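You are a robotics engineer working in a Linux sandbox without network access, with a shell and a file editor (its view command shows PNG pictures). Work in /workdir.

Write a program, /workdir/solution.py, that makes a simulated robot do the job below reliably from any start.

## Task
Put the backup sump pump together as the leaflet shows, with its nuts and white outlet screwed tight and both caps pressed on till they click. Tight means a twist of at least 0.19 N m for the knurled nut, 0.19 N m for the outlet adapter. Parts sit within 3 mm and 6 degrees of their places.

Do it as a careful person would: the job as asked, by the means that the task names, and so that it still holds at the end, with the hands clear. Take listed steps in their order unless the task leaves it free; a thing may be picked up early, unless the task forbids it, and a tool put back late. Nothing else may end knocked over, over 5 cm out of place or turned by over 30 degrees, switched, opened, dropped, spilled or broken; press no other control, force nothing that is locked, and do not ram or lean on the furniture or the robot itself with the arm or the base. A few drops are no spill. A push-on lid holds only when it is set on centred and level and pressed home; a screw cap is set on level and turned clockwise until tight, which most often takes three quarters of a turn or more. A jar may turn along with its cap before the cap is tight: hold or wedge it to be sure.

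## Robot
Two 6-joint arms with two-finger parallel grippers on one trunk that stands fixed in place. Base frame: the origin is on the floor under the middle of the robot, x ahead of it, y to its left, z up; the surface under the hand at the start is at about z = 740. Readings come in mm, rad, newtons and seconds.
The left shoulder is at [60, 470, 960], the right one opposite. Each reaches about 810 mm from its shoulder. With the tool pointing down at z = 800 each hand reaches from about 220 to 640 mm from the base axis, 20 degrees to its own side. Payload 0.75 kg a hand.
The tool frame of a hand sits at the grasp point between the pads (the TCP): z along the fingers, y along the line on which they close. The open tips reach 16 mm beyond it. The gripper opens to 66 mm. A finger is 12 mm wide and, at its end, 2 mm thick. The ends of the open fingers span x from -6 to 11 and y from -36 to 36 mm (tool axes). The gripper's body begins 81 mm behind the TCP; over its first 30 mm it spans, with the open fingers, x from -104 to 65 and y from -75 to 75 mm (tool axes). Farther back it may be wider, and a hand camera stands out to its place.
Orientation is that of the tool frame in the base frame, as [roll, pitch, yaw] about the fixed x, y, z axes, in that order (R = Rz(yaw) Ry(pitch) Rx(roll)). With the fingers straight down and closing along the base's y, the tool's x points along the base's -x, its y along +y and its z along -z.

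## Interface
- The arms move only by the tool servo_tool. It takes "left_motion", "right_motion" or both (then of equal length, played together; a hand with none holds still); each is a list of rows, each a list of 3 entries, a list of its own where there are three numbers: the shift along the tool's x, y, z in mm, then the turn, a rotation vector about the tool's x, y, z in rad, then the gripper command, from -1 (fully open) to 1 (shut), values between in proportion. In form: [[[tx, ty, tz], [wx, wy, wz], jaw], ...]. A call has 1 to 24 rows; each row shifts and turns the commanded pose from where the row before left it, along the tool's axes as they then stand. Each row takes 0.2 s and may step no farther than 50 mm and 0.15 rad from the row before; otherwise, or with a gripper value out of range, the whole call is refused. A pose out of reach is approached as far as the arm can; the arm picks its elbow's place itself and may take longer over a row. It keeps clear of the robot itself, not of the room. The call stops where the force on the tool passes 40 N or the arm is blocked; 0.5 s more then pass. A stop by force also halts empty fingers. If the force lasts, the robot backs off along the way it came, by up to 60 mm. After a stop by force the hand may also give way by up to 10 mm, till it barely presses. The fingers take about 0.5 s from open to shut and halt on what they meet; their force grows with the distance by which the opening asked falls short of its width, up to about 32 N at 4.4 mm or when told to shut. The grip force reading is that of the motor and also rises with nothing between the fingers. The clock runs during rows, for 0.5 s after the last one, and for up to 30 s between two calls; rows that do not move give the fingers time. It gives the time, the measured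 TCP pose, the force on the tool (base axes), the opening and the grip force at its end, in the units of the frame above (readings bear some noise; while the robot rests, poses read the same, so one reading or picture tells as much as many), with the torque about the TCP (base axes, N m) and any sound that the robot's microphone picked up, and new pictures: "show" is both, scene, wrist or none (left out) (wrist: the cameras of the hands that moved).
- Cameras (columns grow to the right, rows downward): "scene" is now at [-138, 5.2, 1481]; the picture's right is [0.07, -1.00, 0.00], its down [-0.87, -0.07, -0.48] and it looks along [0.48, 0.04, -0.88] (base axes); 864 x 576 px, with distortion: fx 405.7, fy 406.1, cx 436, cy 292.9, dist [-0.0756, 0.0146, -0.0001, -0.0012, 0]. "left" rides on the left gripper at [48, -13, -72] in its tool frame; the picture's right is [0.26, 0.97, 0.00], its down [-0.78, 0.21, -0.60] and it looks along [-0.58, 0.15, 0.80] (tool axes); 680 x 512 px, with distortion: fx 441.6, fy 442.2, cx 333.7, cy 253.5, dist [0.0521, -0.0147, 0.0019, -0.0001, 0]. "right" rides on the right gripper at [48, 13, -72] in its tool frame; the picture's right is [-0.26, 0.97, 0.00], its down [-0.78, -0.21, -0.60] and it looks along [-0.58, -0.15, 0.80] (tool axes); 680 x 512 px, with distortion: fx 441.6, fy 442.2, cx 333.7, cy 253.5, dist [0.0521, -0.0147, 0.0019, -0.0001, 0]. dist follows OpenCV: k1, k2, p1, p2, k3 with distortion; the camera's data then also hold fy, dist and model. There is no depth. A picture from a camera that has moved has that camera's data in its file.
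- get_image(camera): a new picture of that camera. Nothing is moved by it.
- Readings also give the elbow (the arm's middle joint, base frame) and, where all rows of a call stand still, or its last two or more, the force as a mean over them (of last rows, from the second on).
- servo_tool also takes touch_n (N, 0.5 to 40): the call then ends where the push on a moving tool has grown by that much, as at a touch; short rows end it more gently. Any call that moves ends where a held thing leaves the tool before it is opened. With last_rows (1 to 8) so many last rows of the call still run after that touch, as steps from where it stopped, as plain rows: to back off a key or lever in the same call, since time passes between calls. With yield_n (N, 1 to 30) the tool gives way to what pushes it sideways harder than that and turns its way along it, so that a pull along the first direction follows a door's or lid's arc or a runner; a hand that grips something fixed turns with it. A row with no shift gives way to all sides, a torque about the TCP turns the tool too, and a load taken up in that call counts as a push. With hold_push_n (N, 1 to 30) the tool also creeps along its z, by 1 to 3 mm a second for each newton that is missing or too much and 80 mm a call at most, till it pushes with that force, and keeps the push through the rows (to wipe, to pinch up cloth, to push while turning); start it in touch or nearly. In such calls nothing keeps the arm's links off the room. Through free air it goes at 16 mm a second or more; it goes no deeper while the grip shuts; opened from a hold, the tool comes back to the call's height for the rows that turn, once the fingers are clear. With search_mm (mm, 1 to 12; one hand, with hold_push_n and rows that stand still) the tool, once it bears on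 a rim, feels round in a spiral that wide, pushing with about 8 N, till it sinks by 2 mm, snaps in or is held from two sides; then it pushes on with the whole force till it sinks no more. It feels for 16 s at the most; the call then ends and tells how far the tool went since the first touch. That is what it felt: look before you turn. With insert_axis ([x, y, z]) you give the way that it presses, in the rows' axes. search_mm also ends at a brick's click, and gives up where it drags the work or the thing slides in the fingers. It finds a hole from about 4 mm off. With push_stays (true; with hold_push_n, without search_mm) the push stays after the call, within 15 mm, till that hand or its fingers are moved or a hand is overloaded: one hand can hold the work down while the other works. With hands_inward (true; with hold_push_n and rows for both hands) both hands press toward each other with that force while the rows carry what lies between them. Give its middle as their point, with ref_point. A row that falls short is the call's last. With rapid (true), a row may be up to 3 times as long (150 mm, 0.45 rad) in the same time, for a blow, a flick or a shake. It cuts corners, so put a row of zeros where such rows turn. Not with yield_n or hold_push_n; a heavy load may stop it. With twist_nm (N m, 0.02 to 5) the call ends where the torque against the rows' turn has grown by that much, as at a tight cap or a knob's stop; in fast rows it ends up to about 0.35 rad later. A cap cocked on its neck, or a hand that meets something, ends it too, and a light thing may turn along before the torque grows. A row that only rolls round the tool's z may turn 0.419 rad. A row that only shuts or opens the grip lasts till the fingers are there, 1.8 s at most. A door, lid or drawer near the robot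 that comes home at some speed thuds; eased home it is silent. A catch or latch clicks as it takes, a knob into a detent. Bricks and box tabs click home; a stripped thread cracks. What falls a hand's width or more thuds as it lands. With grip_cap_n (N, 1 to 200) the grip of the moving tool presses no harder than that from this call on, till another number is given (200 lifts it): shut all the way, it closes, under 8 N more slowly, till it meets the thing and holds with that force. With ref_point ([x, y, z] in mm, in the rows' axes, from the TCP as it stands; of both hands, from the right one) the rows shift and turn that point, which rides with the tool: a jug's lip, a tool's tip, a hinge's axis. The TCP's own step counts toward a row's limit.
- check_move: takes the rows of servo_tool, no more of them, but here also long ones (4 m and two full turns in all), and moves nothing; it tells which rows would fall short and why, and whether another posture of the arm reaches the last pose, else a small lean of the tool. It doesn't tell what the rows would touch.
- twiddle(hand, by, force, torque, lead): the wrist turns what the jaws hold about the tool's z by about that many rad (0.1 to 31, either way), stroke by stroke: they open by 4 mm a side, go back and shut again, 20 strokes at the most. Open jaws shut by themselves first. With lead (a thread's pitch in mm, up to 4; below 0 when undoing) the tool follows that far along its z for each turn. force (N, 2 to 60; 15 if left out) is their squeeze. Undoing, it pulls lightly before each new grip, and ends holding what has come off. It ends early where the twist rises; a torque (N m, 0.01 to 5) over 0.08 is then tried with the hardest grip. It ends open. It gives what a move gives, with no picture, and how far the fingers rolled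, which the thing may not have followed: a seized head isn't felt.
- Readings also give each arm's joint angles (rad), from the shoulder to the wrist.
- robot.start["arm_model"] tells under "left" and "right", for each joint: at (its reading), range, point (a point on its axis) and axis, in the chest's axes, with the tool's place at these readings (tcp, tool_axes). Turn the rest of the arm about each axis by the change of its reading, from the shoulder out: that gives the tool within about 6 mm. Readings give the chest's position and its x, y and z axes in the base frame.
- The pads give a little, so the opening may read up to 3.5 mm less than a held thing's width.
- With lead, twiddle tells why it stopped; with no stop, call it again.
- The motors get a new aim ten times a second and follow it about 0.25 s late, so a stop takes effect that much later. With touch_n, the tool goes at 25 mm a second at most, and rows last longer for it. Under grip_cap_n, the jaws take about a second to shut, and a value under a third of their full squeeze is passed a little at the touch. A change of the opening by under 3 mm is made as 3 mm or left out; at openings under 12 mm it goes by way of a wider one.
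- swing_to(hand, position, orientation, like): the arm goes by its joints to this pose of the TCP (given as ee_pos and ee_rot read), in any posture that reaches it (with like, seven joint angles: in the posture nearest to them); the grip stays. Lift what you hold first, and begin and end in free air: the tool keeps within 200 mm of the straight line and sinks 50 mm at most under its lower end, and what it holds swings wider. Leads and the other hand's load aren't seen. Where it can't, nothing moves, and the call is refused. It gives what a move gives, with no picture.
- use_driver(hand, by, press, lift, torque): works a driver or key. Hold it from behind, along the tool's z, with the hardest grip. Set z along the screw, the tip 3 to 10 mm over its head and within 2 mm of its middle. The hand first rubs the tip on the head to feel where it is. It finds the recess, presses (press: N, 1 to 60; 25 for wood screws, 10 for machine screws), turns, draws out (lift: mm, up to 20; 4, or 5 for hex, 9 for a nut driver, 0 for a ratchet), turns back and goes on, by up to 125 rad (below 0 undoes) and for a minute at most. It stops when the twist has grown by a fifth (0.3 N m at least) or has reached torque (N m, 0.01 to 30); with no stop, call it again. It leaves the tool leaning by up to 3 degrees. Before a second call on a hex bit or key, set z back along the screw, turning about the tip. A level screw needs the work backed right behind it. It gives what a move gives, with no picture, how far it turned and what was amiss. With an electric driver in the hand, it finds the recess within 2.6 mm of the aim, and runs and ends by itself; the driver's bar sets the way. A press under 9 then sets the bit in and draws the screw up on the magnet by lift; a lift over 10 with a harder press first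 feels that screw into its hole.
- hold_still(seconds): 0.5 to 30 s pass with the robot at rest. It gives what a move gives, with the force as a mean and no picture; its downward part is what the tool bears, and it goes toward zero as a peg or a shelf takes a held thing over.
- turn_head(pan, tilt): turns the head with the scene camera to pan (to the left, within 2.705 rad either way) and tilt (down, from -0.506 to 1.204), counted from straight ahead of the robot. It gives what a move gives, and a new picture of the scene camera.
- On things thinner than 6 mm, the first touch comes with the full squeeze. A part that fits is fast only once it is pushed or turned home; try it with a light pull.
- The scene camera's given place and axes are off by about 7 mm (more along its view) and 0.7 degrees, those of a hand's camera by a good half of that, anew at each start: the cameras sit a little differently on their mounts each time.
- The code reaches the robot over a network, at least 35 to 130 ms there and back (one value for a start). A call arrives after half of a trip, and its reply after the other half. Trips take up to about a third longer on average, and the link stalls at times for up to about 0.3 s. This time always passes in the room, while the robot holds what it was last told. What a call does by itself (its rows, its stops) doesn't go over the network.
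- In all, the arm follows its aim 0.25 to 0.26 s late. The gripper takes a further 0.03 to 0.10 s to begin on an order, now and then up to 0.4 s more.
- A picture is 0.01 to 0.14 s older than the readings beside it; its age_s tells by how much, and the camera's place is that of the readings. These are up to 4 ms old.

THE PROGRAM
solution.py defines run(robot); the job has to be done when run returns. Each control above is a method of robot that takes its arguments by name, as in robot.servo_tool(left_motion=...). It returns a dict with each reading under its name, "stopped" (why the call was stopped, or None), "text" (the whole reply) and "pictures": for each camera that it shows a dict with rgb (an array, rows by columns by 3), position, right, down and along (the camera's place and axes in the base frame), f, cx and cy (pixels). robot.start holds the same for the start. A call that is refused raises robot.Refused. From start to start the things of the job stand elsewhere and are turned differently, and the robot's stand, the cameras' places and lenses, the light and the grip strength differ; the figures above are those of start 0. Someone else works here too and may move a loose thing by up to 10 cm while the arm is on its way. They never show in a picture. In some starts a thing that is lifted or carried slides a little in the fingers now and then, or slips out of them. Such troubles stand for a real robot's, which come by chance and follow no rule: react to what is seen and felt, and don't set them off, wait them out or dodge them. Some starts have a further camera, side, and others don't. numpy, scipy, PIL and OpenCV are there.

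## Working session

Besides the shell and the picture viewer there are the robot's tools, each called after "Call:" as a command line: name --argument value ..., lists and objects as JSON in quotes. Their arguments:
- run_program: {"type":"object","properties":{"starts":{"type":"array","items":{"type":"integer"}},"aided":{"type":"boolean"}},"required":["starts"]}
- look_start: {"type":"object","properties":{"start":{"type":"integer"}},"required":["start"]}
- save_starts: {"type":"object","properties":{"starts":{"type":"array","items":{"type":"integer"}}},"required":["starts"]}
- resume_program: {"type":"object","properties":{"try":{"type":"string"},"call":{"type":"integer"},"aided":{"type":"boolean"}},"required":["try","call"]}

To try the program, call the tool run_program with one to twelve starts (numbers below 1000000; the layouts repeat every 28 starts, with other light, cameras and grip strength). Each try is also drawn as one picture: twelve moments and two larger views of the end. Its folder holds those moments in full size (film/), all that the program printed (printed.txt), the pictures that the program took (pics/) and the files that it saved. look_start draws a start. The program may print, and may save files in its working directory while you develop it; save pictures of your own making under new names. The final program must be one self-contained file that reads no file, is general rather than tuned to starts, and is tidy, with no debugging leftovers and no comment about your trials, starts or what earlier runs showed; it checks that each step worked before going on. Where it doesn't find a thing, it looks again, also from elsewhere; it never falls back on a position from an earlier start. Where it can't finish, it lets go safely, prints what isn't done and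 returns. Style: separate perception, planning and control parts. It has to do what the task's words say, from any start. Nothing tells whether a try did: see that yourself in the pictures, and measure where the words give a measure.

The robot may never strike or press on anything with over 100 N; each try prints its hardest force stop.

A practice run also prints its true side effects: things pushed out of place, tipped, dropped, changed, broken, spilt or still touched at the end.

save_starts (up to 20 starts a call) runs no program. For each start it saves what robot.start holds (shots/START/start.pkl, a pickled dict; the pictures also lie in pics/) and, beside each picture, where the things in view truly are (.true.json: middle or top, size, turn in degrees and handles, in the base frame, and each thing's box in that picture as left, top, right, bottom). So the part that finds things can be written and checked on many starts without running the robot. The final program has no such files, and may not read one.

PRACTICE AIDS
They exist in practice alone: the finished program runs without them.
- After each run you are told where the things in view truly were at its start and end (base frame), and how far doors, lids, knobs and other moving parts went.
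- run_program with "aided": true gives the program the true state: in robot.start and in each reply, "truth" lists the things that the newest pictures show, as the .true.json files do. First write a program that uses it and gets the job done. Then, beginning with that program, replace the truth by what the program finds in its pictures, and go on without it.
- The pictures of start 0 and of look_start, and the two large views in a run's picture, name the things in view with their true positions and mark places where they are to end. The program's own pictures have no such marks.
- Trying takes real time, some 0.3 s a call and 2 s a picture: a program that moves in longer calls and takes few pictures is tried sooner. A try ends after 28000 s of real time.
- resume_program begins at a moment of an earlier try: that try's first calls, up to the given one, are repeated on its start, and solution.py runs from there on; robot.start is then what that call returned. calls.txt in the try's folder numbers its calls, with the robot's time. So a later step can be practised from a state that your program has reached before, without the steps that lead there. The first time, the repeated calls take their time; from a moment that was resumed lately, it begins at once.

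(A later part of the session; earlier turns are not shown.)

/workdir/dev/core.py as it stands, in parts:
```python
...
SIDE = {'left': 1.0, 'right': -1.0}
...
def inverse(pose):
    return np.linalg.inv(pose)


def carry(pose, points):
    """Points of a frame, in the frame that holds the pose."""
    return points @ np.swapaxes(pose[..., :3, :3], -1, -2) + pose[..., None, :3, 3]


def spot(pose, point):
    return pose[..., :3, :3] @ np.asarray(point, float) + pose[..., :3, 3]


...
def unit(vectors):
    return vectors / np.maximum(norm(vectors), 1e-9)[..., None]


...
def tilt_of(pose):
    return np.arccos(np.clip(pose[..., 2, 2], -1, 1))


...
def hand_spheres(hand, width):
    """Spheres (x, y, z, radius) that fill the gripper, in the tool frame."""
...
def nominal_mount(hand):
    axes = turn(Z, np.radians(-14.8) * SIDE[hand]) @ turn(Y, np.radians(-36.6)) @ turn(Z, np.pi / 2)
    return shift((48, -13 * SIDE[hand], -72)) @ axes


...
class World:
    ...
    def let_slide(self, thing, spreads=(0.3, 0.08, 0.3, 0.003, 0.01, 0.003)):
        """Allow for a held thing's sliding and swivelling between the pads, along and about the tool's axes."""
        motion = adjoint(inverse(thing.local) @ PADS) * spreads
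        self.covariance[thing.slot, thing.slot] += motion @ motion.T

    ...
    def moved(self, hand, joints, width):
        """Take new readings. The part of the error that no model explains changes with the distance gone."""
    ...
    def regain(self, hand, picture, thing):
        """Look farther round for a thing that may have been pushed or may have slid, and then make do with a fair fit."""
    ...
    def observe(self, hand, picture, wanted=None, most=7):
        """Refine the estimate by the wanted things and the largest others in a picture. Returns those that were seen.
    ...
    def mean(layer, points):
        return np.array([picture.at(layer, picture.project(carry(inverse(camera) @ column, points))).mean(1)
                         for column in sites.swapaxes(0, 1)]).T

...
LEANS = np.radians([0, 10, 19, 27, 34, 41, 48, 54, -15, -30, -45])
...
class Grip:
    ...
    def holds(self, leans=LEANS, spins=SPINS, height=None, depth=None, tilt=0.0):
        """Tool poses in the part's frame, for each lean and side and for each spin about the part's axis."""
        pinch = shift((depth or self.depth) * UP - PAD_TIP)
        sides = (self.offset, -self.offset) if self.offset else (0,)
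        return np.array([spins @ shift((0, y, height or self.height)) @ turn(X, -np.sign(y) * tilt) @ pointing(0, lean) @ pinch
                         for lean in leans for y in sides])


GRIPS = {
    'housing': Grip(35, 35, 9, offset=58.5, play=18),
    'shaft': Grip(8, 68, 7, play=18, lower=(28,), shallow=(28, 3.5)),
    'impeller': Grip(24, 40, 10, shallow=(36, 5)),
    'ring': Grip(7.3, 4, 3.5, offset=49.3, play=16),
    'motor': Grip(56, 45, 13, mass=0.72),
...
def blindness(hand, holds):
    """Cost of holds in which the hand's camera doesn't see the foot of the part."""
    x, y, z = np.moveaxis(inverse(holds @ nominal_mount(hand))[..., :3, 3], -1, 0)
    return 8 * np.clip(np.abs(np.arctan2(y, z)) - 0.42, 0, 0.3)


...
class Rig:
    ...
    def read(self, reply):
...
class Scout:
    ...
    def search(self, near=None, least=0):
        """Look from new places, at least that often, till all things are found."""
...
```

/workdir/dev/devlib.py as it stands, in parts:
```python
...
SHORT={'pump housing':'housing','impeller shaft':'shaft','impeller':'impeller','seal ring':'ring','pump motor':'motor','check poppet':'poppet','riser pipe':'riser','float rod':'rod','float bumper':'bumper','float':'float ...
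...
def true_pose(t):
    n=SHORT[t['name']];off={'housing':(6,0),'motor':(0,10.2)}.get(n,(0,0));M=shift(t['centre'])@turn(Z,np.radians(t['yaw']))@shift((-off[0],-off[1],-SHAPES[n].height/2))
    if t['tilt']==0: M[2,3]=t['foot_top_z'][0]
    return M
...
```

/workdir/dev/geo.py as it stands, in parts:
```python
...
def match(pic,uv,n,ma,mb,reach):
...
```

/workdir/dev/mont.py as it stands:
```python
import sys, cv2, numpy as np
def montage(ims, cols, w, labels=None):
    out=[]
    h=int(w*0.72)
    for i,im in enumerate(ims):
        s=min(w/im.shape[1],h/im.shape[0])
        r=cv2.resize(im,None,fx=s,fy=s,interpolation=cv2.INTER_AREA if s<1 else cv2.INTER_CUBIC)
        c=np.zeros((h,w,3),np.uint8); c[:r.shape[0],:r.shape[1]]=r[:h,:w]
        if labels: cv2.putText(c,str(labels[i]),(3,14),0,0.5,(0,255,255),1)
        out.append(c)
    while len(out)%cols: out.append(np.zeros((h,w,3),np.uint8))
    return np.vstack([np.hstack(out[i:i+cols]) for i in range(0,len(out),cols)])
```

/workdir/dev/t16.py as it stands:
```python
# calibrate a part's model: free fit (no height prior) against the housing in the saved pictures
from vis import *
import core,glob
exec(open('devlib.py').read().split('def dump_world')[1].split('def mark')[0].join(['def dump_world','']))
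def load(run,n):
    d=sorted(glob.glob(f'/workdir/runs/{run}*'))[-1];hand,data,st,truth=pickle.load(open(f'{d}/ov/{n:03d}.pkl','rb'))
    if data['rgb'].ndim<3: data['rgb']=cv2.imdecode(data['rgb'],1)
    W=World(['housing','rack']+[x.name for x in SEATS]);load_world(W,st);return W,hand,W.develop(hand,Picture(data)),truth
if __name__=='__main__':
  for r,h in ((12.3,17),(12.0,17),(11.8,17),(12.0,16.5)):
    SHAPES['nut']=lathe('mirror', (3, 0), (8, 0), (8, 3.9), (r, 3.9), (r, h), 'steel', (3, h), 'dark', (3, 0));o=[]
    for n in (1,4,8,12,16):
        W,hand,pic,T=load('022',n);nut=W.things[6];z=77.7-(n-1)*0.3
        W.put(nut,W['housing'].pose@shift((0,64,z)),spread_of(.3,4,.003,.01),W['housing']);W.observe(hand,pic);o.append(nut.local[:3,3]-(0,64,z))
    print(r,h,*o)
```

View /workdir/view/a.png

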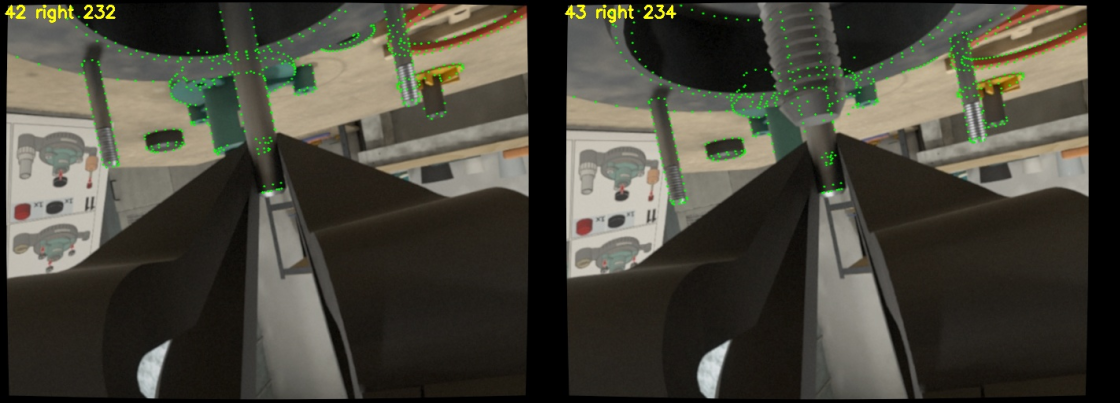

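```bash
cd /workdir/dev; W=170 ./lg 046_start5 | awk '$1+0>1352 && $1+0<1590' | grep -v -E "anchor|CHECK|TRUE pump|pic|settle" | cut -c1-140 | head -60; echo; W=170 ./lg 046_start7 | awk '$1+0>1199 && $1+0<1340' | grep -v -E "anchor|CHECK|TRUE pump|settle" | cut -c1-140 | head -70
```

```text
1353.0 [real 1784] ===== rod
1353.0 leg rod right hand 14.37 goal [ 0. inf] lean 45.0
1378.6   shut rod 6.7 27.7
1380.3   in hand [ 0.2 -0.2  0.6 -0.1  0.   0.3]
1380.3   meeting 5.84 (array([369.6,  -8.2, 912.5]), 10.586900983972884, 29.999999999999964)
1409.7   shut rod 6.7 27.7
1421.0   in hand [-0.2  0.4 -1.2  0.2 -0.3 -0.2]
1431.2   REGAINED rod
1432.9   REGAINED rod
1432.9   at [-5.6  2.9 37.5] tilt 2.65 [0. 0.]
1434.4   at [ 0.1  1.4 24.5] tilt 0.51 [0. 0.]
1438.5   lowered [ 0.1  1.5 21.1] tilt 0.42 [-0.9, 0.5, 13.8]
1438.5    TRUE float rod in housing [-112.2   -2.9   29.5] foot [770.0, 905.0] tilt 3 yaw -65.0
1440.0   at [-0.5 -1.  36.3] tilt 0.09 [0. 0.]
1441.5   at [ 0.6  0.8 27.4] tilt 0.24 [0. 0.]
1444.2   lowered [ 0.7  0.1 21.4] tilt 0.24 [-0.9, 1.0, 15.1]
1444.2    TRUE float rod in housing [-112.2   -3.9   29.5] foot [770.0, 905.0] tilt 3 yaw -65.0
1445.6   at [ 2.   0.2 36.2] tilt 0.22 [2. 0.]
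1447.1   at [ 1.2  0.2 26.5] tilt 0.16 [2. 0.]
1451.5   lowered [ 2.4  3.3 21.3] tilt 0.71 [5.3, -1.3, 15.7]
1451.5    TRUE float rod in housing [-110.1   -1.9   30.5] foot [770.0, 905.0] tilt 4 yaw -62.0
1452.9   at [-1.7  0.8 35.6] tilt 0.16 [-2.  0.]
1454.4   at [-2.   0.4 25.9] tilt 0.32 [-2.  0.]
1456.3   lowered [-1.2  0.9 21.2] tilt 0.1 [-6.5, 3.8, 13.2]
1456.3    TRUE float rod in housing [-114.2   -3.8   29.5] foot [770.0, 905.0] tilt 4 yaw -60.0
1457.8   at [-0.7  1.2 34.1] tilt 0.18 [-1.   1.7]
1459.3   at [-0.3  1.7 25.5] tilt 0.07 [-1.   1.7]
1461.2   lowered [-0.7  4.3 20.6] tilt 0.36 [5.6, -1.5, 16.0]
1461.2    TRUE float rod in housing [-113.1   -1.8   29.5] foot [770.0, 905.0] tilt 5 yaw -60.0
1462.8   at [-0.1 -3.3 36.5] tilt 0.5 [ 1.  -1.7]
1464.3   at [ 1.3 -2.3 26.4] tilt 0.19 [ 1.  -1.7]
1466.2   lowered [ 1.3 -2.1 20.4] tilt 0.28 [7.5, -4.1, 16.7]
1466.2    TRUE float rod in housing [-110.3   -6.9   30.5] foot [770.0, 905.0] tilt 5 yaw -59.0
1467.7   at [-0.8 -1.6 36.1] tilt 0.57 [-1.  -1.7]
1469.2   at [-0.8 -3.1 24.8] tilt 0.17 [-1.  -1.7]
1473.4   lowered [-0.5 -1.3 20.5] tilt 0.12 [3.2, -0.9, 15.1]
1473.4    TRUE float rod in housing [-112.3   -6.9   30.5] foot [770.0, 905.0] tilt 6 yaw -59.0
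1474.9   at [ 0.5  1.8 36.7] tilt 0.24 [1.  1.7]
1476.4   at [ 1.2  1.7 27.7] tilt 0.39 [1.  1.7]
1479.1   REGAINED rod
1479.1   lowered [ 1.8 -2.4 20.5] tilt 3.11 [7.0, -2.4, 15.6]
1479.1    TRUE float rod in housing [-110.1   -1.9   30.5] foot [770.0, 905.0] tilt 7 yaw -58.0
1479.1 SETBACK the rod does not go in
1481.2 search [] right 76.02 [328.7  31.1 937.5]
1500.0 search [] right 28.31 [345.9  66.9 951.3]
1504.4 [real 1979] ===== rod
1524.5   at [-0.  -0.1 35.7] tilt 0.31 [0. 0.]
1525.9   at [ 0.3 -0.1 26.8] tilt 0.12 [0. 0.]
1527.8   lowered [ 0.2  1.9 21.1] tilt 0.23 [3.1, -1.7, 16.1]
1527.8    TRUE float rod in housing [-112.2   -2.9   30.5] foot [770.0, 905.0] tilt 4 yaw -64.0
1529.3   at [ 0.4 -0.1 37.8] tilt 0.05 [0. 0.]
1530.8   at [ 0.9  1.2 26.6] tilt 0.22 [0. 0.]
1535.3   lowered [ 0.1  0.8 20.7] tilt 0.2 [2.5, -0.4, 16.3]
1535.3    TRUE float rod in housing [-112.2   -3.9   30.5] foot [770.0, 905.0] tilt 5 yaw -64.0
1536.8   at [ 2.6  1.  34.9] tilt 0.32 [2. 0.]
1538.2   at [ 3.3  1.2 25.6] tilt 0.2 [2. 0.]
1540.6   lowered [ 3.2  1.8 21. ] tilt 0.1 [2.0, 0.0, 16.7]
1540.6    TRUE float rod in housing [-109.2   -3.    30.5] foot [770.0, 906.0] tilt 4 yaw -64.0
1542.1   at [-2.   0.1 35.4] tilt 0.5 [-2.  0.]
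1543.6   at [-2.6  0.8 25.7] tilt 0.3 [-2.  0.]

1199.6 [real 1651] ===== rod
1199.6 leg rod right hand 14.44 goal [ 0. inf] lean 45.0
1204.7     pic 191 right seen rack rod bumper float | miss poppet1
1206.2     pic 192 right seen rack rod bumper float | miss poppet1
1209.4     pic 193 right seen rack rod bumper | miss poppet1
1212.8   shut rod 6.5 33.3
1214.5     pic 194 right seen rack rod bumper | miss poppet1
1214.5   in hand [-0.9  0.   2.1  0.9  1.4  0.9]
1214.5   meeting 26.25 (array([368.2,  -6.3, 910.5]), 9.260293750886675, 29.999999999999964)
1229.2     pic 195 right seen riser rod adapter nut housing | miss poppet1
1239.9     pic 196 left seen adapter housing rod riser | miss poppet1
1241.4     pic 197 left seen adapter housing rod riser | miss poppet1
1243.5     pic 198 left seen rod | miss poppet1
1246.8   shut rod 6.8 33.0
1258.6   REGAINED rod
1258.6     pic 199 left seen stop | miss poppet1
1258.6   in hand [ 1.8  0.1  0.6 -0.5  0.5  0.1]
1271.8   REGAINED rod
1271.8     pic 200 left seen housing nut cap | miss poppet1
1273.4   REGAINED rod
1273.4     pic 201 left seen housing nut cap | miss poppet1
1273.4   at [ 0.8 -0.2 39.2] tilt 1.06 [0. 0.]
1274.8   REGAINED rod
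1274.8     pic 202 left seen housing nut cap | miss poppet1
1274.8   at [ 0.2  2.6 27. ] tilt 1.48 [0. 0.]
1279.0   REGAINED rod
1279.0     pic 203 left seen housing nut cap | miss poppet1
1279.0   lowered [-3.3 -2.9 16.5] tilt 1.87 [-4.0, 1.9, 8.2]
1279.0    TRUE float rod in housing [-114.1   -1.8   29.5] foot [770.0, 905.0] tilt 1 yaw -101.0
1280.8   REGAINED rod
1280.8     pic 204 left seen housing nut | miss poppet1
1280.8   lowered [-2.1  0.4 11.4] tilt 2.72 [5.8, -3.3, 21.4]
1280.8    TRUE float rod in housing [-113.     1.2   29.5] foot [770.0, 905.0] tilt 4 yaw -100.0
1282.3   press 4.0 F [-7.2, 3.6, 8.6] tip [433.4 273.5 865. ] w 6.8 clicks 0
1283.4   press 8.0 F [4.2, -2.6, 17.0] tip [435.  272.8 864.4] w 6.8 clicks 0
1284.6   press 12.0 F [-1.3, 1.0, 19.3] tip [436.2 271.5 864. ] w 6.8 clicks 0
1285.8   REGAINED rod
1285.8     pic 205 left seen housing nut | miss poppet1
1285.8   pressed 12 [-5.7 -1.9 -2.4]
1289.8   REGAINED rod
1289.8     pic 206 left seen housing nut cap | miss poppet1
1289.8   rests [-1.2  5.5  0.3] tilt 5.24
1289.8    TRUE float rod in housing [-106.5   14.9   22.5] foot [763.0, 898.0] tilt 15 yaw -97.0
1289.8 SETBACK the rod is not on its seat
1292.0 search [] left 79.53 [400.  497.9 945.6]
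1297.2     pic 207 left seen housing nut motor cap | miss poppet1 rod1
1297.2 search [] left 26.48 [265.6 456.2 904.2]
1305.6     pic 208 left seen nut motor riser cap rack float adapter stop nut nut housing | miss poppet1
1305.6 [real 1788] ===== rod
1305.6 leg rod left goal 0.18 goal [ 0. inf] lean 0.0
1315.9     pic 209 left seen housing rod motor cap | miss poppet1
1317.8     pic 210 left seen housing rod nut motor | miss poppet1
1320.0     pic 211 left seen housing rod nut motor | miss poppet1
1322.1   shut rod 6.8 33.2
1323.8     pic 212 left seen nut motor cap rod housing | miss poppet1
1323.8   in hand [-1.2  0.4 -0.5  0.2  0.4 -0.2]
1327.6     pic 213 left seen nut motor cap rod housing | miss poppet1
1329.3     pic 214 left seen nut motor cap rod housing | miss poppet1
1329.3   at [-0.5 -0.8 35.1] tilt 0.22 [0. 0.]
1330.8     pic 215 left seen nut motor cap rod housing | miss poppet1
1330.8   at [-0.6 -0.4 25.6] tilt 0.28 [0. 0.]
1332.7     pic 216 left seen nut motor cap rod housing | miss poppet1
1332.7   lowered [-0.6  0.3 12.8] tilt 0.13 [2.0, -0.4, 2.1]
1332.7    TRUE float rod in housing [-116.1   -1.7   34.5] foot [774.0, 910.0] tilt 1 yaw -81.0
1334.4     pic 217 left seen nut motor cap rod housing | miss poppet1
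1334.4   lowered [-0.5  1.1 -2.4] tilt 0.32 [1.8, -0.9, 2.4]
1334.4    TRUE float rod in housing [-116.1   -1.7   19.5] foot [759.0, 895.0] tilt 2 yaw -81.0
1337.3     pic 218 left seen nut motor cap rod housing | miss poppet1
1337.3   rests [-0.1  0.1 -0.5] tilt 0.11
1337.3    TRUE float rod in housing [-116.1    0.3    8. ] foot [748.0, 883.0] tilt 0 yaw -81.0
```

```bash
cd /workdir/dev; W=170 ./lg 046_start5 | awk '$1+0>1405 && $1+0<1446' | grep -E "pic" | cut -c1-100; cat ov.py | head -20; grep -n "'rod'\|'shaft'\|PLAIN" src/20_parts.py; sed -n 280,314p src/30_vision.py; sed -n 1,55p src/40_world.py
```

```text
1406.2     pic 253 left seen motor rack rod bumper housing | miss
1408.3     pic 254 left seen motor rack rod bumper housing | miss
1421.0     pic 255 left seen stop rod rack bumper | miss
1431.2     pic 256 left seen housing nut motor | miss
1432.9     pic 257 left seen housing nut motor | miss
1434.4     pic 258 left seen housing nut rod | miss
1438.5     pic 259 left seen housing nut rod | miss
1440.0     pic 260 left seen housing nut rod motor | miss
1441.5     pic 261 left seen housing nut rod | miss
1444.2     pic 262 left seen housing nut rod | miss
1445.6     pic 263 left seen housing nut rod motor | miss
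"""python ov.py run n1 n2 ... [-w width] : montage of overlay pictures to view/a.png"""
import sys,glob,cv2
from mont import montage
a=sys.argv[1:];w=None;cols=None
if '-w' in a: i=a.index('-w');w=int(a[i+1]);del a[i:i+2]
d=sorted(glob.glob(f'/workdir/runs/{a[0]}*'))[-1];ns=[]
for x in a[1:]:
    if '-' in x: p,q=x.split('-');ns+=range(int(p),int(q)+1)
    else: ns.append(int(x))
ims=[cv2.imread(f'{d}/ov/{n:03d}.jpg') for n in ns];ims=[i for i in ims if i is not None]
cols=1 if len(ims)==1 else 2 if len(ims)<=4 else 3 if len(ims)<=9 else 4
cv2.imwrite('/workdir/view/a.png',montage(ims,cols,w or (680 if cols<3 else 520 if cols==3 else 400)))
125:PLAIN = ('shaft', 'rack')
126:IN_RACK = {'shaft': (60.0, 0.0, 4.0), 'rod': (-60.0, 0.0, 4.0)}
128:FALLEN_TILTS = {'shaft': [90], 'impeller': [119], 'nut': [90, 180], 'poppet': [107], 'adapter': [90, 180], 'riser': [90],
129:                'rod': [91], 'bumper': [90], 'float': [90], 'cap': [90, 180], 'stop': [90, 180]}
144:    'shaft': lathe('mirror', (0, 0), (2.7, 0), (4, 1.5), (4, 74.5), 'steel', (2.7, 76), (0, 76)),
160:    'rod': lathe('brass', (0, 0), (2.7, 0), (4, 1.5), (4, 18), (6.2, 18), (6.2, 21), (4, 21), (4, 133.5), (2.7, 135),
def fit_edges(picture, shape, pose, prior, others, start=np.zeros(6), reach=6):
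    """Fit a shape to a picture's edges, given the covariance of its pose; None if too little of it shows."""
    twist, stiffness = start.copy(), np.linalg.inv(prior)
    for reach in [r for r in (20, 13, 8, 5) if r <= reach] + [4, 3, 2]:
        fitted = pose @ from_twist(twist)
        points, pixels, normals, behind, ahead = visible_edges(picture, shape, fitted, others)
        if len(points) < 8:
            return None
        offsets, strengths = picture.find_edges(pixels, normals, behind, ahead, reach)
        motion = pixel_motion(picture, fitted, points, normals)
        blur = np.hypot(0.35, 0.2 * picture.lens[0, 0] / carry(fitted, points)[:, 2])
        faint = np.isin(behind, (0, MIRROR)) & np.isin(ahead, (0, MIRROR))
        step = np.zeros(6)
        for width in (reach, reach / 2, reach / 3, reach / 4):
            misfit = offsets - motion @ step
            weights = np.where(faint, 0.4, 1) * strengths / (1 + (misfit / np.maximum(width, 1.5 * blur)) ** 2) ** 2
            weights = weights / blur ** 2 / max(1.0, weights.sum() / 14)
            information = motion.T @ (motion * weights[:, None])
            step = np.linalg.solve(information + stiffness, motion.T @ (weights * offsets) - stiffness @ twist)
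        twist = twist + step
    misfit = offsets - motion @ step
    importance = np.where(faint | (behind == ahead), 0.3, 1.0)
    quality = importance @ ((strengths > 0) & (np.abs(misfit) < 0.6 + 1.5 * blur)) / importance.sum()
    return Fit(pose @ from_twist(twist), information, motion.T @ (weights * misfit), quality, len(points),
               twist @ stiffness @ twist)


def twist_for_offset(picture, shape, pose, prior, offset):
    """The likeliest twist that moves a shape's middle by an offset in pixels, and that middle's uncertainty."""
    hull = carry(pose, shape.hull)
    shown = (hull[:, 2] > 20) & picture.at(picture.free, picture.project(hull))
    middle = np.tile((shape.hull[shown] if shown.any() else shape.hull).mean(0), (2, 1))
    motion = pixel_motion(picture, pose, middle, np.eye(2))
    spread = motion @ prior @ motion.T
    return prior @ motion.T @ np.linalg.solve(spread + np.eye(2), offset), np.sqrt(np.linalg.eigvalsh(spread)[-1])


# ======================================================================================
# Perception: one estimate of the arms' errors and of where all things are
# ======================================================================================

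class ArmModel:
    """How an arm's true pose differs from its readings."""
    OFFSETS, SAG, BASE, WOBBLE, MOUNT = (slice(6 * i, 6 * i + 6) for i in range(5))
    SPREADS = np.r_[np.radians([1.5, 1.5, 2, 3, 2.5, 2]), np.radians([0, 0.08, 0.12, 0.5, 0.5, 0]),
                    [3.0] * 3, [0.008] * 3, [0.8] * 3, [0.004] * 3, [0.25] * 3, [0.002] * 3]

    def __init__(self, hand, slot):
        self.hand, self.slot = hand, slot
        self.errors = np.zeros(len(self.SPREADS))
        self.mount = nominal_mount(hand)
        self.joints, self.width = None, OPEN
        self.bench_tone, self.window = None, None

    def base(self):
        return shift(SHOULDER[self.hand]) @ from_twist(self.errors[self.BASE])

    def bend(self, joints):
        return self.errors[self.OFFSETS] + self.errors[self.SAG] * gravity_torques(joints)

    def frames(self, joints):
        frames = [self.base() @ frame for frame in link_frames(joints + self.bend(joints))]
        return frames[:6] + [frames[6] @ from_twist(self.errors[self.WOBBLE])]

    def tool(self, joints=None):
        return self.frames(self.joints if joints is None else joints)[6]

    def camera_on_tool(self):
        return self.mount @ from_twist(self.errors[self.MOUNT])

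    def camera(self):
        return self.tool() @ self.camera_on_tool()

    def readings_for(self, tool):
        """Joint readings at which the tool truly has this pose, and how far the elbow is then bent."""
        true = joints_for(inverse(self.base()) @ tool @ inverse(from_twist(self.errors[self.WOBBLE])))
        joints = true - self.bend(true - self.errors[self.OFFSETS])
        return joints, np.minimum(true[..., 2], joints[..., 2]) - ELBOW_STRAIGHT

    def locate(self, size):
        """The tool's pose, and its twist in the base frame for each of the estimate's errors."""
        frames = self.frames(self.joints)
        axes = np.array([adjoint(frame)[:, 3 + axis] for frame, axis in zip(frames, JOINT_AXES)]).T
        jacobian = np.zeros((6, size))
        jacobian[:, self.slot] = np.hstack([axes, axes * gravity_torques(self.joints), adjoint(self.base()),
                                            adjoint(frames[6]), np.zeros((6, 6))])
        return frames[6], jacobian

    def correct(self, change):
        self.errors += change[self.slot]
```

```bash
cd /workdir/dev; python ov.py 046_start5 254 255 256 257 258 259 -w 500; cp ../view/a.png ../view/b.png;  python ov.py 046_start7 198 199 200 202 203 215 -w 500
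```

```text
(no output)
```

View /workdir/view/b.png

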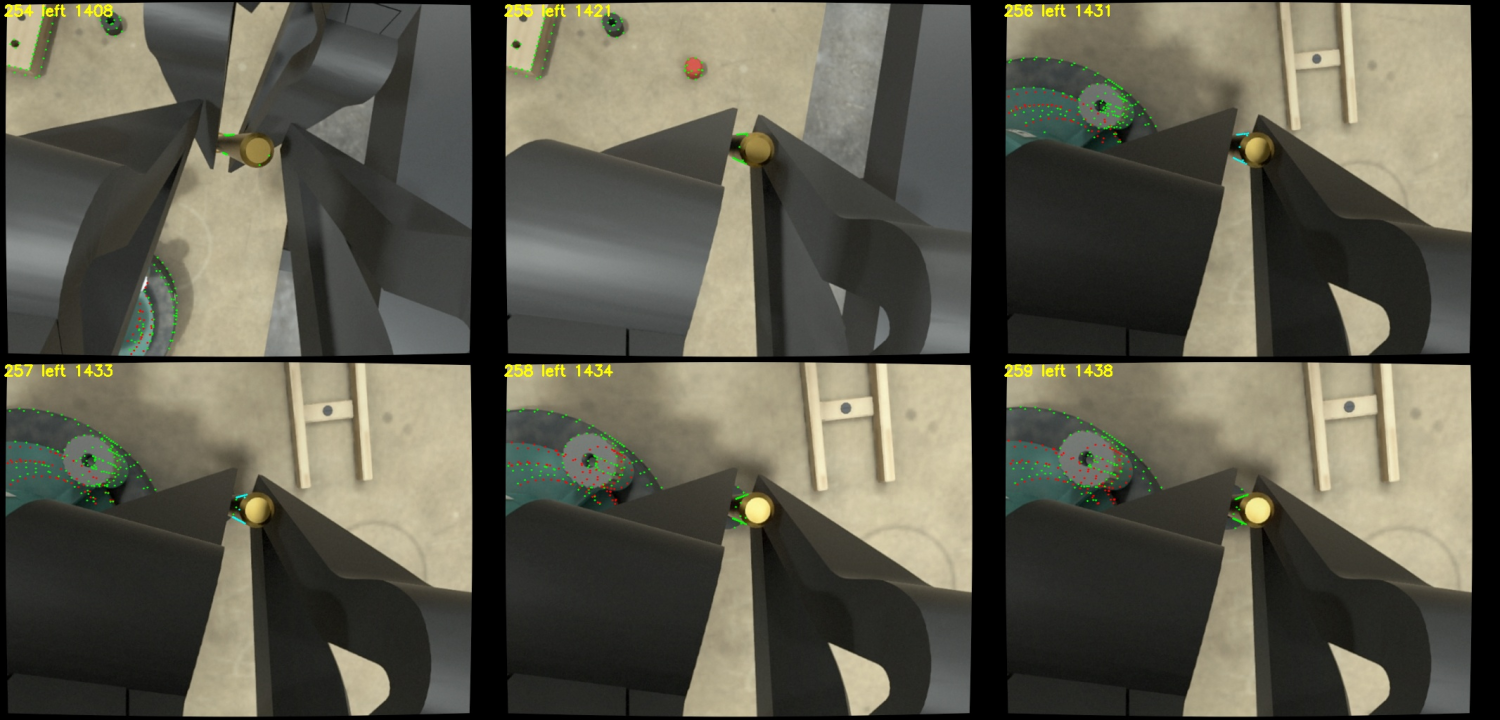

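View /workdir/view/a.png

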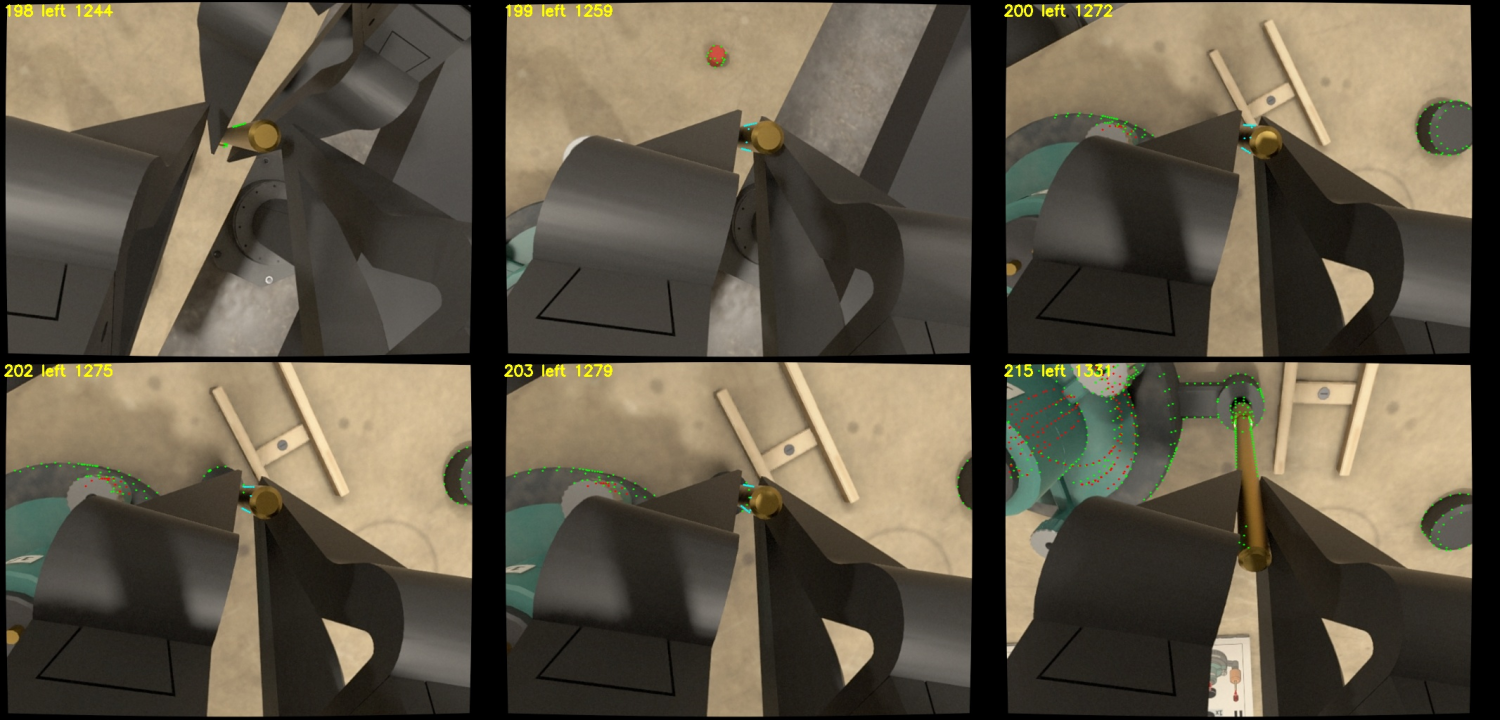

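```bash
cd /workdir/dev; cat t18.py; cat > t43.py <<'E'
from core import *
np.set_printoptions(precision=1,suppress=True,linewidth=200)
for name in ('shaft','rod','riser','poppet','impeller'):
    g=GRIPS[name];holds=g.holds()[:,0];hand='left'
    eye=(holds@nominal_mount(hand))[:,:3,3]
    sp=hand_spheres(hand,g.width);sp=sp[sp[:,2]>-60]
    x,y,z=inverse(holds@nominal_mount(hand))[:,:3,3].T
    gap=[(cdist(carry(inverse(h),np.linspace(e,(0,0,0),60)),sp[:,:3])-sp[:,3]).min() for h,e in zip(holds,eye)]
    print(name,'\n lean',np.degrees(LEANS),'\n row',253+442*y/z,'\n gap',np.array(gap),'\n angle to axis',np.degrees(np.arccos(unit(eye)[:,2])),'\n blind',blindness(hand,holds))
E
python t43.py
```

```text
"""Offline walk through the plans of all layouts."""
from vis import *
import core,maps
def world_of(s):
    w=World(['housing','rack']+[t.name for t in SEATS]);T=[t for t in true_things(s) if t['name'] in SHORT];used=set()
    for t in T:
        th=next(x for x in w.things if x.name==SHORT[t['name']] and not x.known);w.put(th,true_pose(t),np.eye(6))
    sh=w['shaft'].place;w.put(w['rack'],shift((sh[0],sh[1]-60,740))@turn(Z,np.pi/2),np.eye(6))
    for k,th in enumerate(w.things):
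        if not th.known: w.put(th,shift((sh[0]+60,330+40*(k%3),740)),np.eye(6));print('   (made up',th.name,')')
    for h,a in w.arms.items(): a.joints=a.readings_for(shift((250,370*SIDE[h],1040))@pointing(-.5*SIDE[h],0))[0]
    b=Bench();x,y=b.points[...,0],b.points[...,1];b.views+=1;b.votes+=(x>sh[0]-340)&(x<sh[0]+195)&(y>-520)&(y<680);b.update(w)
    return w,b
if __name__=='__main__':
  ims=[]
  for s in [int(a) for a in sys.argv[2:]] or range(28):
    w,b=world_of(s);H=w['housing'];t0=time.time();log='';P0=H.place.copy();moved=[]
    for k in range(20):
        tugs,blockers=plan_drag(w,b)
        if not tugs: break
        if blockers:
            leg=plan_clearing(w,b,blockers[0],tugs);log+=' [%s %s %.1f]'%(blockers[0].name,leg.hand,leg.cost)
            if np.isinf(leg.cost): break
            moved.append((blockers[0].place.copy(),leg.site[:3,3]));w.put(blockers[0],leg.site,np.eye(6));continue
        hand,u,pose=tugs[0];hold=plan_tug(Space(w,b),hand,u);log+=' '+hand[0]+('%d'%np.degrees(bearing(u))) +('!' if hold is None else '')
        w.put(H,pose,np.eye(6))
    print(s,P0[:2].round(),'->',H.place[:2].round(),log,'%.1fs'%(time.time()-t0))
    def ex(im):
        for x,y,i,o,lo,hi in H.shape.solids: cv2.circle(im,maps.px(spot(H.pose,(x,y,0))),max(2,int(o*maps.S)),(200,0,200),1,cv2.LINE_AA)
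        for a,c in moved: cv2.arrowedLine(im,maps.px(a),maps.px(c),(200,0,200),1,cv2.LINE_AA)
    ims.append(maps.draw(s,ex))
    if sys.argv[1]=='all':
        out='    ';t0=time.time()
        for seat,th in zip(SEATS,w.things[2:]):
            site=w[seat.base].pose@shift(seat.place);out+=' '+seat.name[:3]+':'
            for k in range(4):
                leg=plan_route(Space(w,b),th,site@lift(seat.release),seat.entry+25-seat.release)
                hi=leg.cost>21 and find_hindrance(w,b,th,site@lift(seat.release),seat.entry+25-seat.release,leg.cost)
                if hi:
                    out+="{%s %.0f}"%(hi.name,leg.cost)
                    res=[(SHAPES['motor'],shift((*th.middle[:2],TABLE)))]
                    if hi.name=="rod": l=plan_righting(Space(w,b,extra=res),hi,delivery_costs(Space(w,b),hi,H.pose@shift((*SOCKET,8)),47),lay=True)
                    else: l=plan_removal(w,b,hi,res,np.argmin(reach_to(hi.place)))
                    out+="{%s %s %.0f}"%(l.hand,l.to,l.cost)
                    if np.isfinite(l.cost): out+='{lean%.0f q%s at %s}'%(np.degrees(np.pi-tilt_of(l.hold)),w.arms[l.hand].readings_for(hi.pose@l.hold)[0],l.site[:2,3].round());w.put(hi,l.site,np.eye(6));continue
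                if np.isinf(leg.cost): out+='INF!!';break
                out+='%s%d%s'%(leg.hand[0],np.degrees(np.pi-tilt_of(leg.hold)),{'goal':'=','bench':'>','hand':'H'}[leg.to])
                if leg.to!='bench': out+='%.0f'%leg.cost;break
                w.put(th,leg.site,np.eye(6))
            w.put(th,site,np.eye(6),w[seat.base])
            if seat.pitch:
                c,h,holds=plan_stroke(Space(w,b,[th]),th.name,site@lift(2));out+='(%s)'%('NONE!!' if h is None else '%s%d/%d'%(h[0],5*len(holds)-5,np.degrees(np.pi-tilt_of(holds[0]))))
        print(out,'%.0fs'%(time.time()-t0))
  while len(ims)%3: ims.append(ims[0]*0)
  cv2.imwrite('/workdir/view/a.png',np.vstack([np.hstack(ims[i:i+3]) for i in range(0,len(ims),3)]))
shaft 
 lean [  0.  10.  19.  27.  34.  41.  48.  54. -15. -30. -45.] 
 row [  99.5   64.1   30.9    0.3  -27.6  -56.5  -86.4 -112.8  150.3  199.3  247.3] 
 gap [12.7 19.5 22.4 23.7 24.8 25.9 26.8 27.5  2.3 -0.3 -0.2] 
 angle to axis [17.5 23.1 28.4 33.1 37.2 41.5 45.8 49.5  9.3  4.7 10.3] 
 blind [0.  0.  0.4 0.8 1.2 1.5 1.9 2.2 0.  0.  0. ]
rod 
 lean [  0.  10.  19.  27.  34.  41.  48.  54. -15. -30. -45.] 
 row [  64.5   11.6  -41.3  -94.3 -147.  -207.5 -279.  -352.2  136.2  202.6  267.5] 
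 gap [18.9 22.9 25.  26.7 28.  29.  29.9 30.6  5.1 -2.1 -1.2] 
 angle to axis [13.5 17.6 21.3 24.6 27.5 30.2 33.  35.3  7.5  3.6  7.3] 
 blind [0.  0.6 1.3 2.  2.4 2.4 2.4 2.4 0.  0.  0. ]
riser 
 lean [  0.  10.  19.  27.  34.  41.  48.  54. -15. -30. -45.] 
 row [111.7  77.9  46.4  17.6  -8.3 -34.9 -62.  -85.6 160.7 208.3 255.3] 
 gap [16.7 21.7 26.7 29.2 30.1 31.  31.7 32.4 12.3 12.5 13. ] 
 angle to axis [18.9 24.7 30.  34.8 39.  43.4 47.8 51.7 10.6  5.   9.6] 
 blind [0.  0.  0.1 0.6 0.9 1.3 1.6 1.9 0.  0.  0. ]
poppet 
 lean [  0.  10.  19.  27.  34.  41.  48.  54. -15. -30. -45.] 
 row [138.4 119.1 102.3  87.9  76.   65.   55.   47.4 168.  197.7 227.1] 
 gap [ 6.6 10.2 13.5 16.3 18.7 20.8 22.5 22.9  3.   2.9  3. ] 
 angle to axis [22.1 29.4 36.2 42.4 47.9 53.6 59.3 64.4 11.7  5.9 13.5] 
 blind [0.  0.  0.  0.  0.  0.  0.  0.1 0.  0.  0. ]
impeller 
 lean [  0.  10.  19.  27.  34.  41.  48.  54. -15. -30. -45.] 
 row [134.9 111.6  91.   73.   57.8  43.3  29.7  19.  170.1 205.2 240. ] 
 gap [11.2 14.7 18.1 21.2 23.9 25.9 26.5 27.   8.7  8.8  8.9] 
 angle to axis [21.7 28.5 34.9 40.7 45.9 51.2 56.6 61.3 11.9  5.7 11.9] 
 blind [0.  0.  0.  0.  0.  0.2 0.4 0.5 0.  0.  0. ]
```

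```bash
cd /workdir/dev; cat > st.py <<'E'
"""per step: legs, tries, final errors.  python st.py RUNGLOB [names]"""
import sys,glob,re
for d in sorted(glob.glob('/workdir/runs/%s*'%sys.argv[1])):
    try: L=open(d+'/log.txt').read().split('\n')
    except OSError: continue
    out=[];cur=None
    for l in L:
        m=re.search(r'===== (\w+)$',l)
        if m: cur=dict(n=m[1],leg='',at=0,sb=0,t=float(l.split()[0]));out.append(cur);continue
        if '=====' in l: cur=None
        if not cur: continue
        m=re.search(r'leg \w+ (\w)\w+ (\w+) [\d.]+ .*lean ([\d.]+)',l)
        if m: cur['leg']=('' if cur['n']=='nut' else cur['leg'])+'%s%.0f%s'%(m[1],float(m[3]),m[2][0])
        m=re.search(r'meeting .*, ([\d.]+)\)$',l)
        if m: cur['leg']+='>%.0f'%float(m[1])
        cur['at']+='  at [' in l;cur['sb']+='SETBACK' in l
    print(d.split('/')[-1],' '.join('%s:%s/%d%s'%(c['n'][:3],c['leg'],c['at']//2,'!'*c['sb']) for c in out if (len(sys.argv)<3 and (c['at']>2 or c['sb'])) or c['n'] in sys.argv[2:]))
E
python st.py '04[0-6]' shaft rod; echo; python st.py '04[36]'
```

```text
040_start10 sha:r27g/1
040_start22 sha:r54h>30/1
040_start4 sha:r45h>19/1 rod:r45h/0! rod:>15/0! rod:>15/0! rod:>15/0! rod:>15/0!
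040_start6 sha:r45g/1 rod:/0!! rod:/0
041_start101 
041_start102 sha:r54g/1
041_start103 sha:r45g/1
041_start104 
041_start105 
041_start106 
041_start107 
041_start108 
041_start109 
041_start110 
041_start111 sha:l48g/1
041_start112 
042_start102 
043_start10 sha:r27g/1 rod:r54g/1
043_start22 sha:r54h>30/0!! sha:>30/1
043_start4 sha:r45h>19/1 rod:r45h>15/1
043_start6 sha:r45g/2
044_start0 
044_start21 
044_start3 
044_start4 
045_start0 
045_start21 sha:r75h>0/2 rod:r75h>0/1
045_start3 
045_start4 
046_start10 sha:r27g/0! sha:/0! sha:/1 rod:r54g/1
046_start20 sha:r45g/1 rod:r45h>15/1
046_start22 sha:r54h>30/1 rod:r85h>0/1
046_start5 sha:r54g/1! sha:/8! sha:/8! sha:l0g/1 rod:r45h>30/8! rod:/8! rod:l95br85h>0/1
046_start6 sha:r45g/1 rod:r85h>15/1
046_start7 sha:r48g/1 rod:r45h>30/1! rod:l0g/1

043_start10 mot:l45g/4! mot:l10gl0gl10g/4 cap:/0! cap:/0! cap:/0! cap:/0! cap:/0! cap:/0!
043_start22 sha:r54h>30/0!! mot:l27gl0gl0gl0g/2 pop:r54gr48g/8! pop:/8! pop:/8! pop:/8! pop:/8! pop:/16!
043_start4 nut:r41g/2 ada:l10g/1! ada:/0! sto:l27g/3
043_start6 sha:r45g/2 rin:l0g/1! nut:l19g/0! nut:l27g/0! nut:l27g/0! nut:l27g/0! nut:l27g/0! nut:l27g/0!
046_start10 sha:r27g/0! sha:/0! mot:l45gl0gl0gl0g/4
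046_start20 
046_start22 imp:l0g/1! mot:l27gl0gl0gl0g/2 ada:r34g/3 sto:l19g/2
046_start5 sha:r54g/1! sha:/8! sha:/8! pop:r30g/2 rod:r45h>30/8! rod:/8!
046_start6 imp:l0g/1! nut:l0g/0!
046_start7 nut:l10g/2 rod:r45h>30/1!
```

```bash
cd /workdir/dev; cat > t44.py <<'E'
from t16 import *
import re
run,name,a,b=sys.argv[1],sys.argv[2],int(sys.argv[3]),int(sys.argv[4])
log=open('/workdir/runs/%s/log.txt'%run).read().split('\n');L=[l for l in log if not re.match(r'^ *[0-9.]* {7,}',l) and 'REGAINED' not in l]
low={int(re.search(r'pic (\d+)',L[i-1])[1]) for i,l in enumerate(L) if 'lowered' in l and 'pic' in L[i-1]}
D=[load(run,n) for n in range(a,b+1)]
for free,contact in (((0.3,0.08,0.3,0.003,0.01,0.003),)*2,((0.3,0.03,0.3,0.001,0.01,0.001),(0.6,0.03,0.6,0.001,0.04,0.001)),((0.3,0.01,0.3,0.0003,0.02,0.0003),(0.6,0.01,0.6,0.0003,0.06,0.0003)),((0.3,0.08,0.3,0.003,0.02,0.003),(0.6,0.08,0.6,0.003,0.06,0.003))):
    W=load(run,a)[0];th=[t for t in W.things if t.name==name and t.in_hand][0];E=[]
    for n,(V,hand,pic,T) in zip(range(a,b+1),D):
        for h in SIDE: W.moved(h,V.arms[h].joints,V.arms[h].width)
        W.let_slide(th,contact if n in low else free)
        if th not in W.observe(hand,pic,[th,W['housing']]): W.regain(hand,pic,th)
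        t=[t for t in T if SHORT.get(t['name'])==name];H=[t for t in T if t['name']=='pump housing']
        if t and H:
            e=spot(inverse(W['housing'].pose),th.middle)-spot(inverse(true_pose(H[0])),t[0]['centre']);E.append((*e,np.degrees(tilt_of(th.pose)),t[0]['tilt']))
    E=np.array(E);print(free,contact,'mean',E.mean(0),'rms',np.sqrt((E[:,:3]**2).mean(0)));print('  tilt est',E[::2,3],'\n  true    ',E[::2,4])
E
python t44.py 046_start5 shaft 47 71
```

```text
(0.3, 0.08, 0.3, 0.003, 0.01, 0.003) (0.3, 0.08, 0.3, 0.003, 0.01, 0.003) mean [ 2.35 -0.75 -0.01  0.5   3.12] rms [2.39 0.83 0.57]
  tilt est [0.49 0.12 0.24 0.45 0.58 0.4  0.83 0.24 0.26 0.78 0.64 0.27 1.01] 
  true     [0. 0. 2. 3. 2. 4. 4. 4. 3. 5. 5. 4. 4.]
(0.3, 0.03, 0.3, 0.001, 0.01, 0.001) (0.6, 0.03, 0.6, 0.001, 0.04, 0.001) mean [ 1.83 -0.45 -1.11  3.99  3.12] rms [1.87 0.55 1.16]
  tilt est [0.49 0.12 2.02 3.83 3.01 4.09 5.12 4.81 4.24 5.91 6.02 5.76 6.89] 
  true     [0. 0. 2. 3. 2. 4. 4. 4. 3. 5. 5. 4. 4.]
(0.3, 0.01, 0.3, 0.0003, 0.02, 0.0003) (0.6, 0.01, 0.6, 0.0003, 0.06, 0.0003) mean [ 2.2  -0.66 -0.47  1.56  3.12] rms [2.26 0.75 0.95]
  tilt est [0.56 0.16 2.02 3.88 3.03 4.11 1.99 1.16 0.28 0.74 0.43 0.15 0.38] 
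  true     [0. 0. 2. 3. 2. 4. 4. 4. 3. 5. 5. 4. 4.]
(0.3, 0.08, 0.3, 0.003, 0.02, 0.003) (0.6, 0.08, 0.6, 0.003, 0.06, 0.003) mean [ 2.47 -0.82 -0.02  0.57  3.12] rms [2.52 0.9  0.56]
  tilt est [0.56 0.19 0.82 0.23 1.2  0.63 0.2  0.62 0.78 0.18 0.24 0.55 0.39] 
  true     [0. 0. 2. 3. 2. 4. 4. 4. 3. 5. 5. 4. 4.]
```

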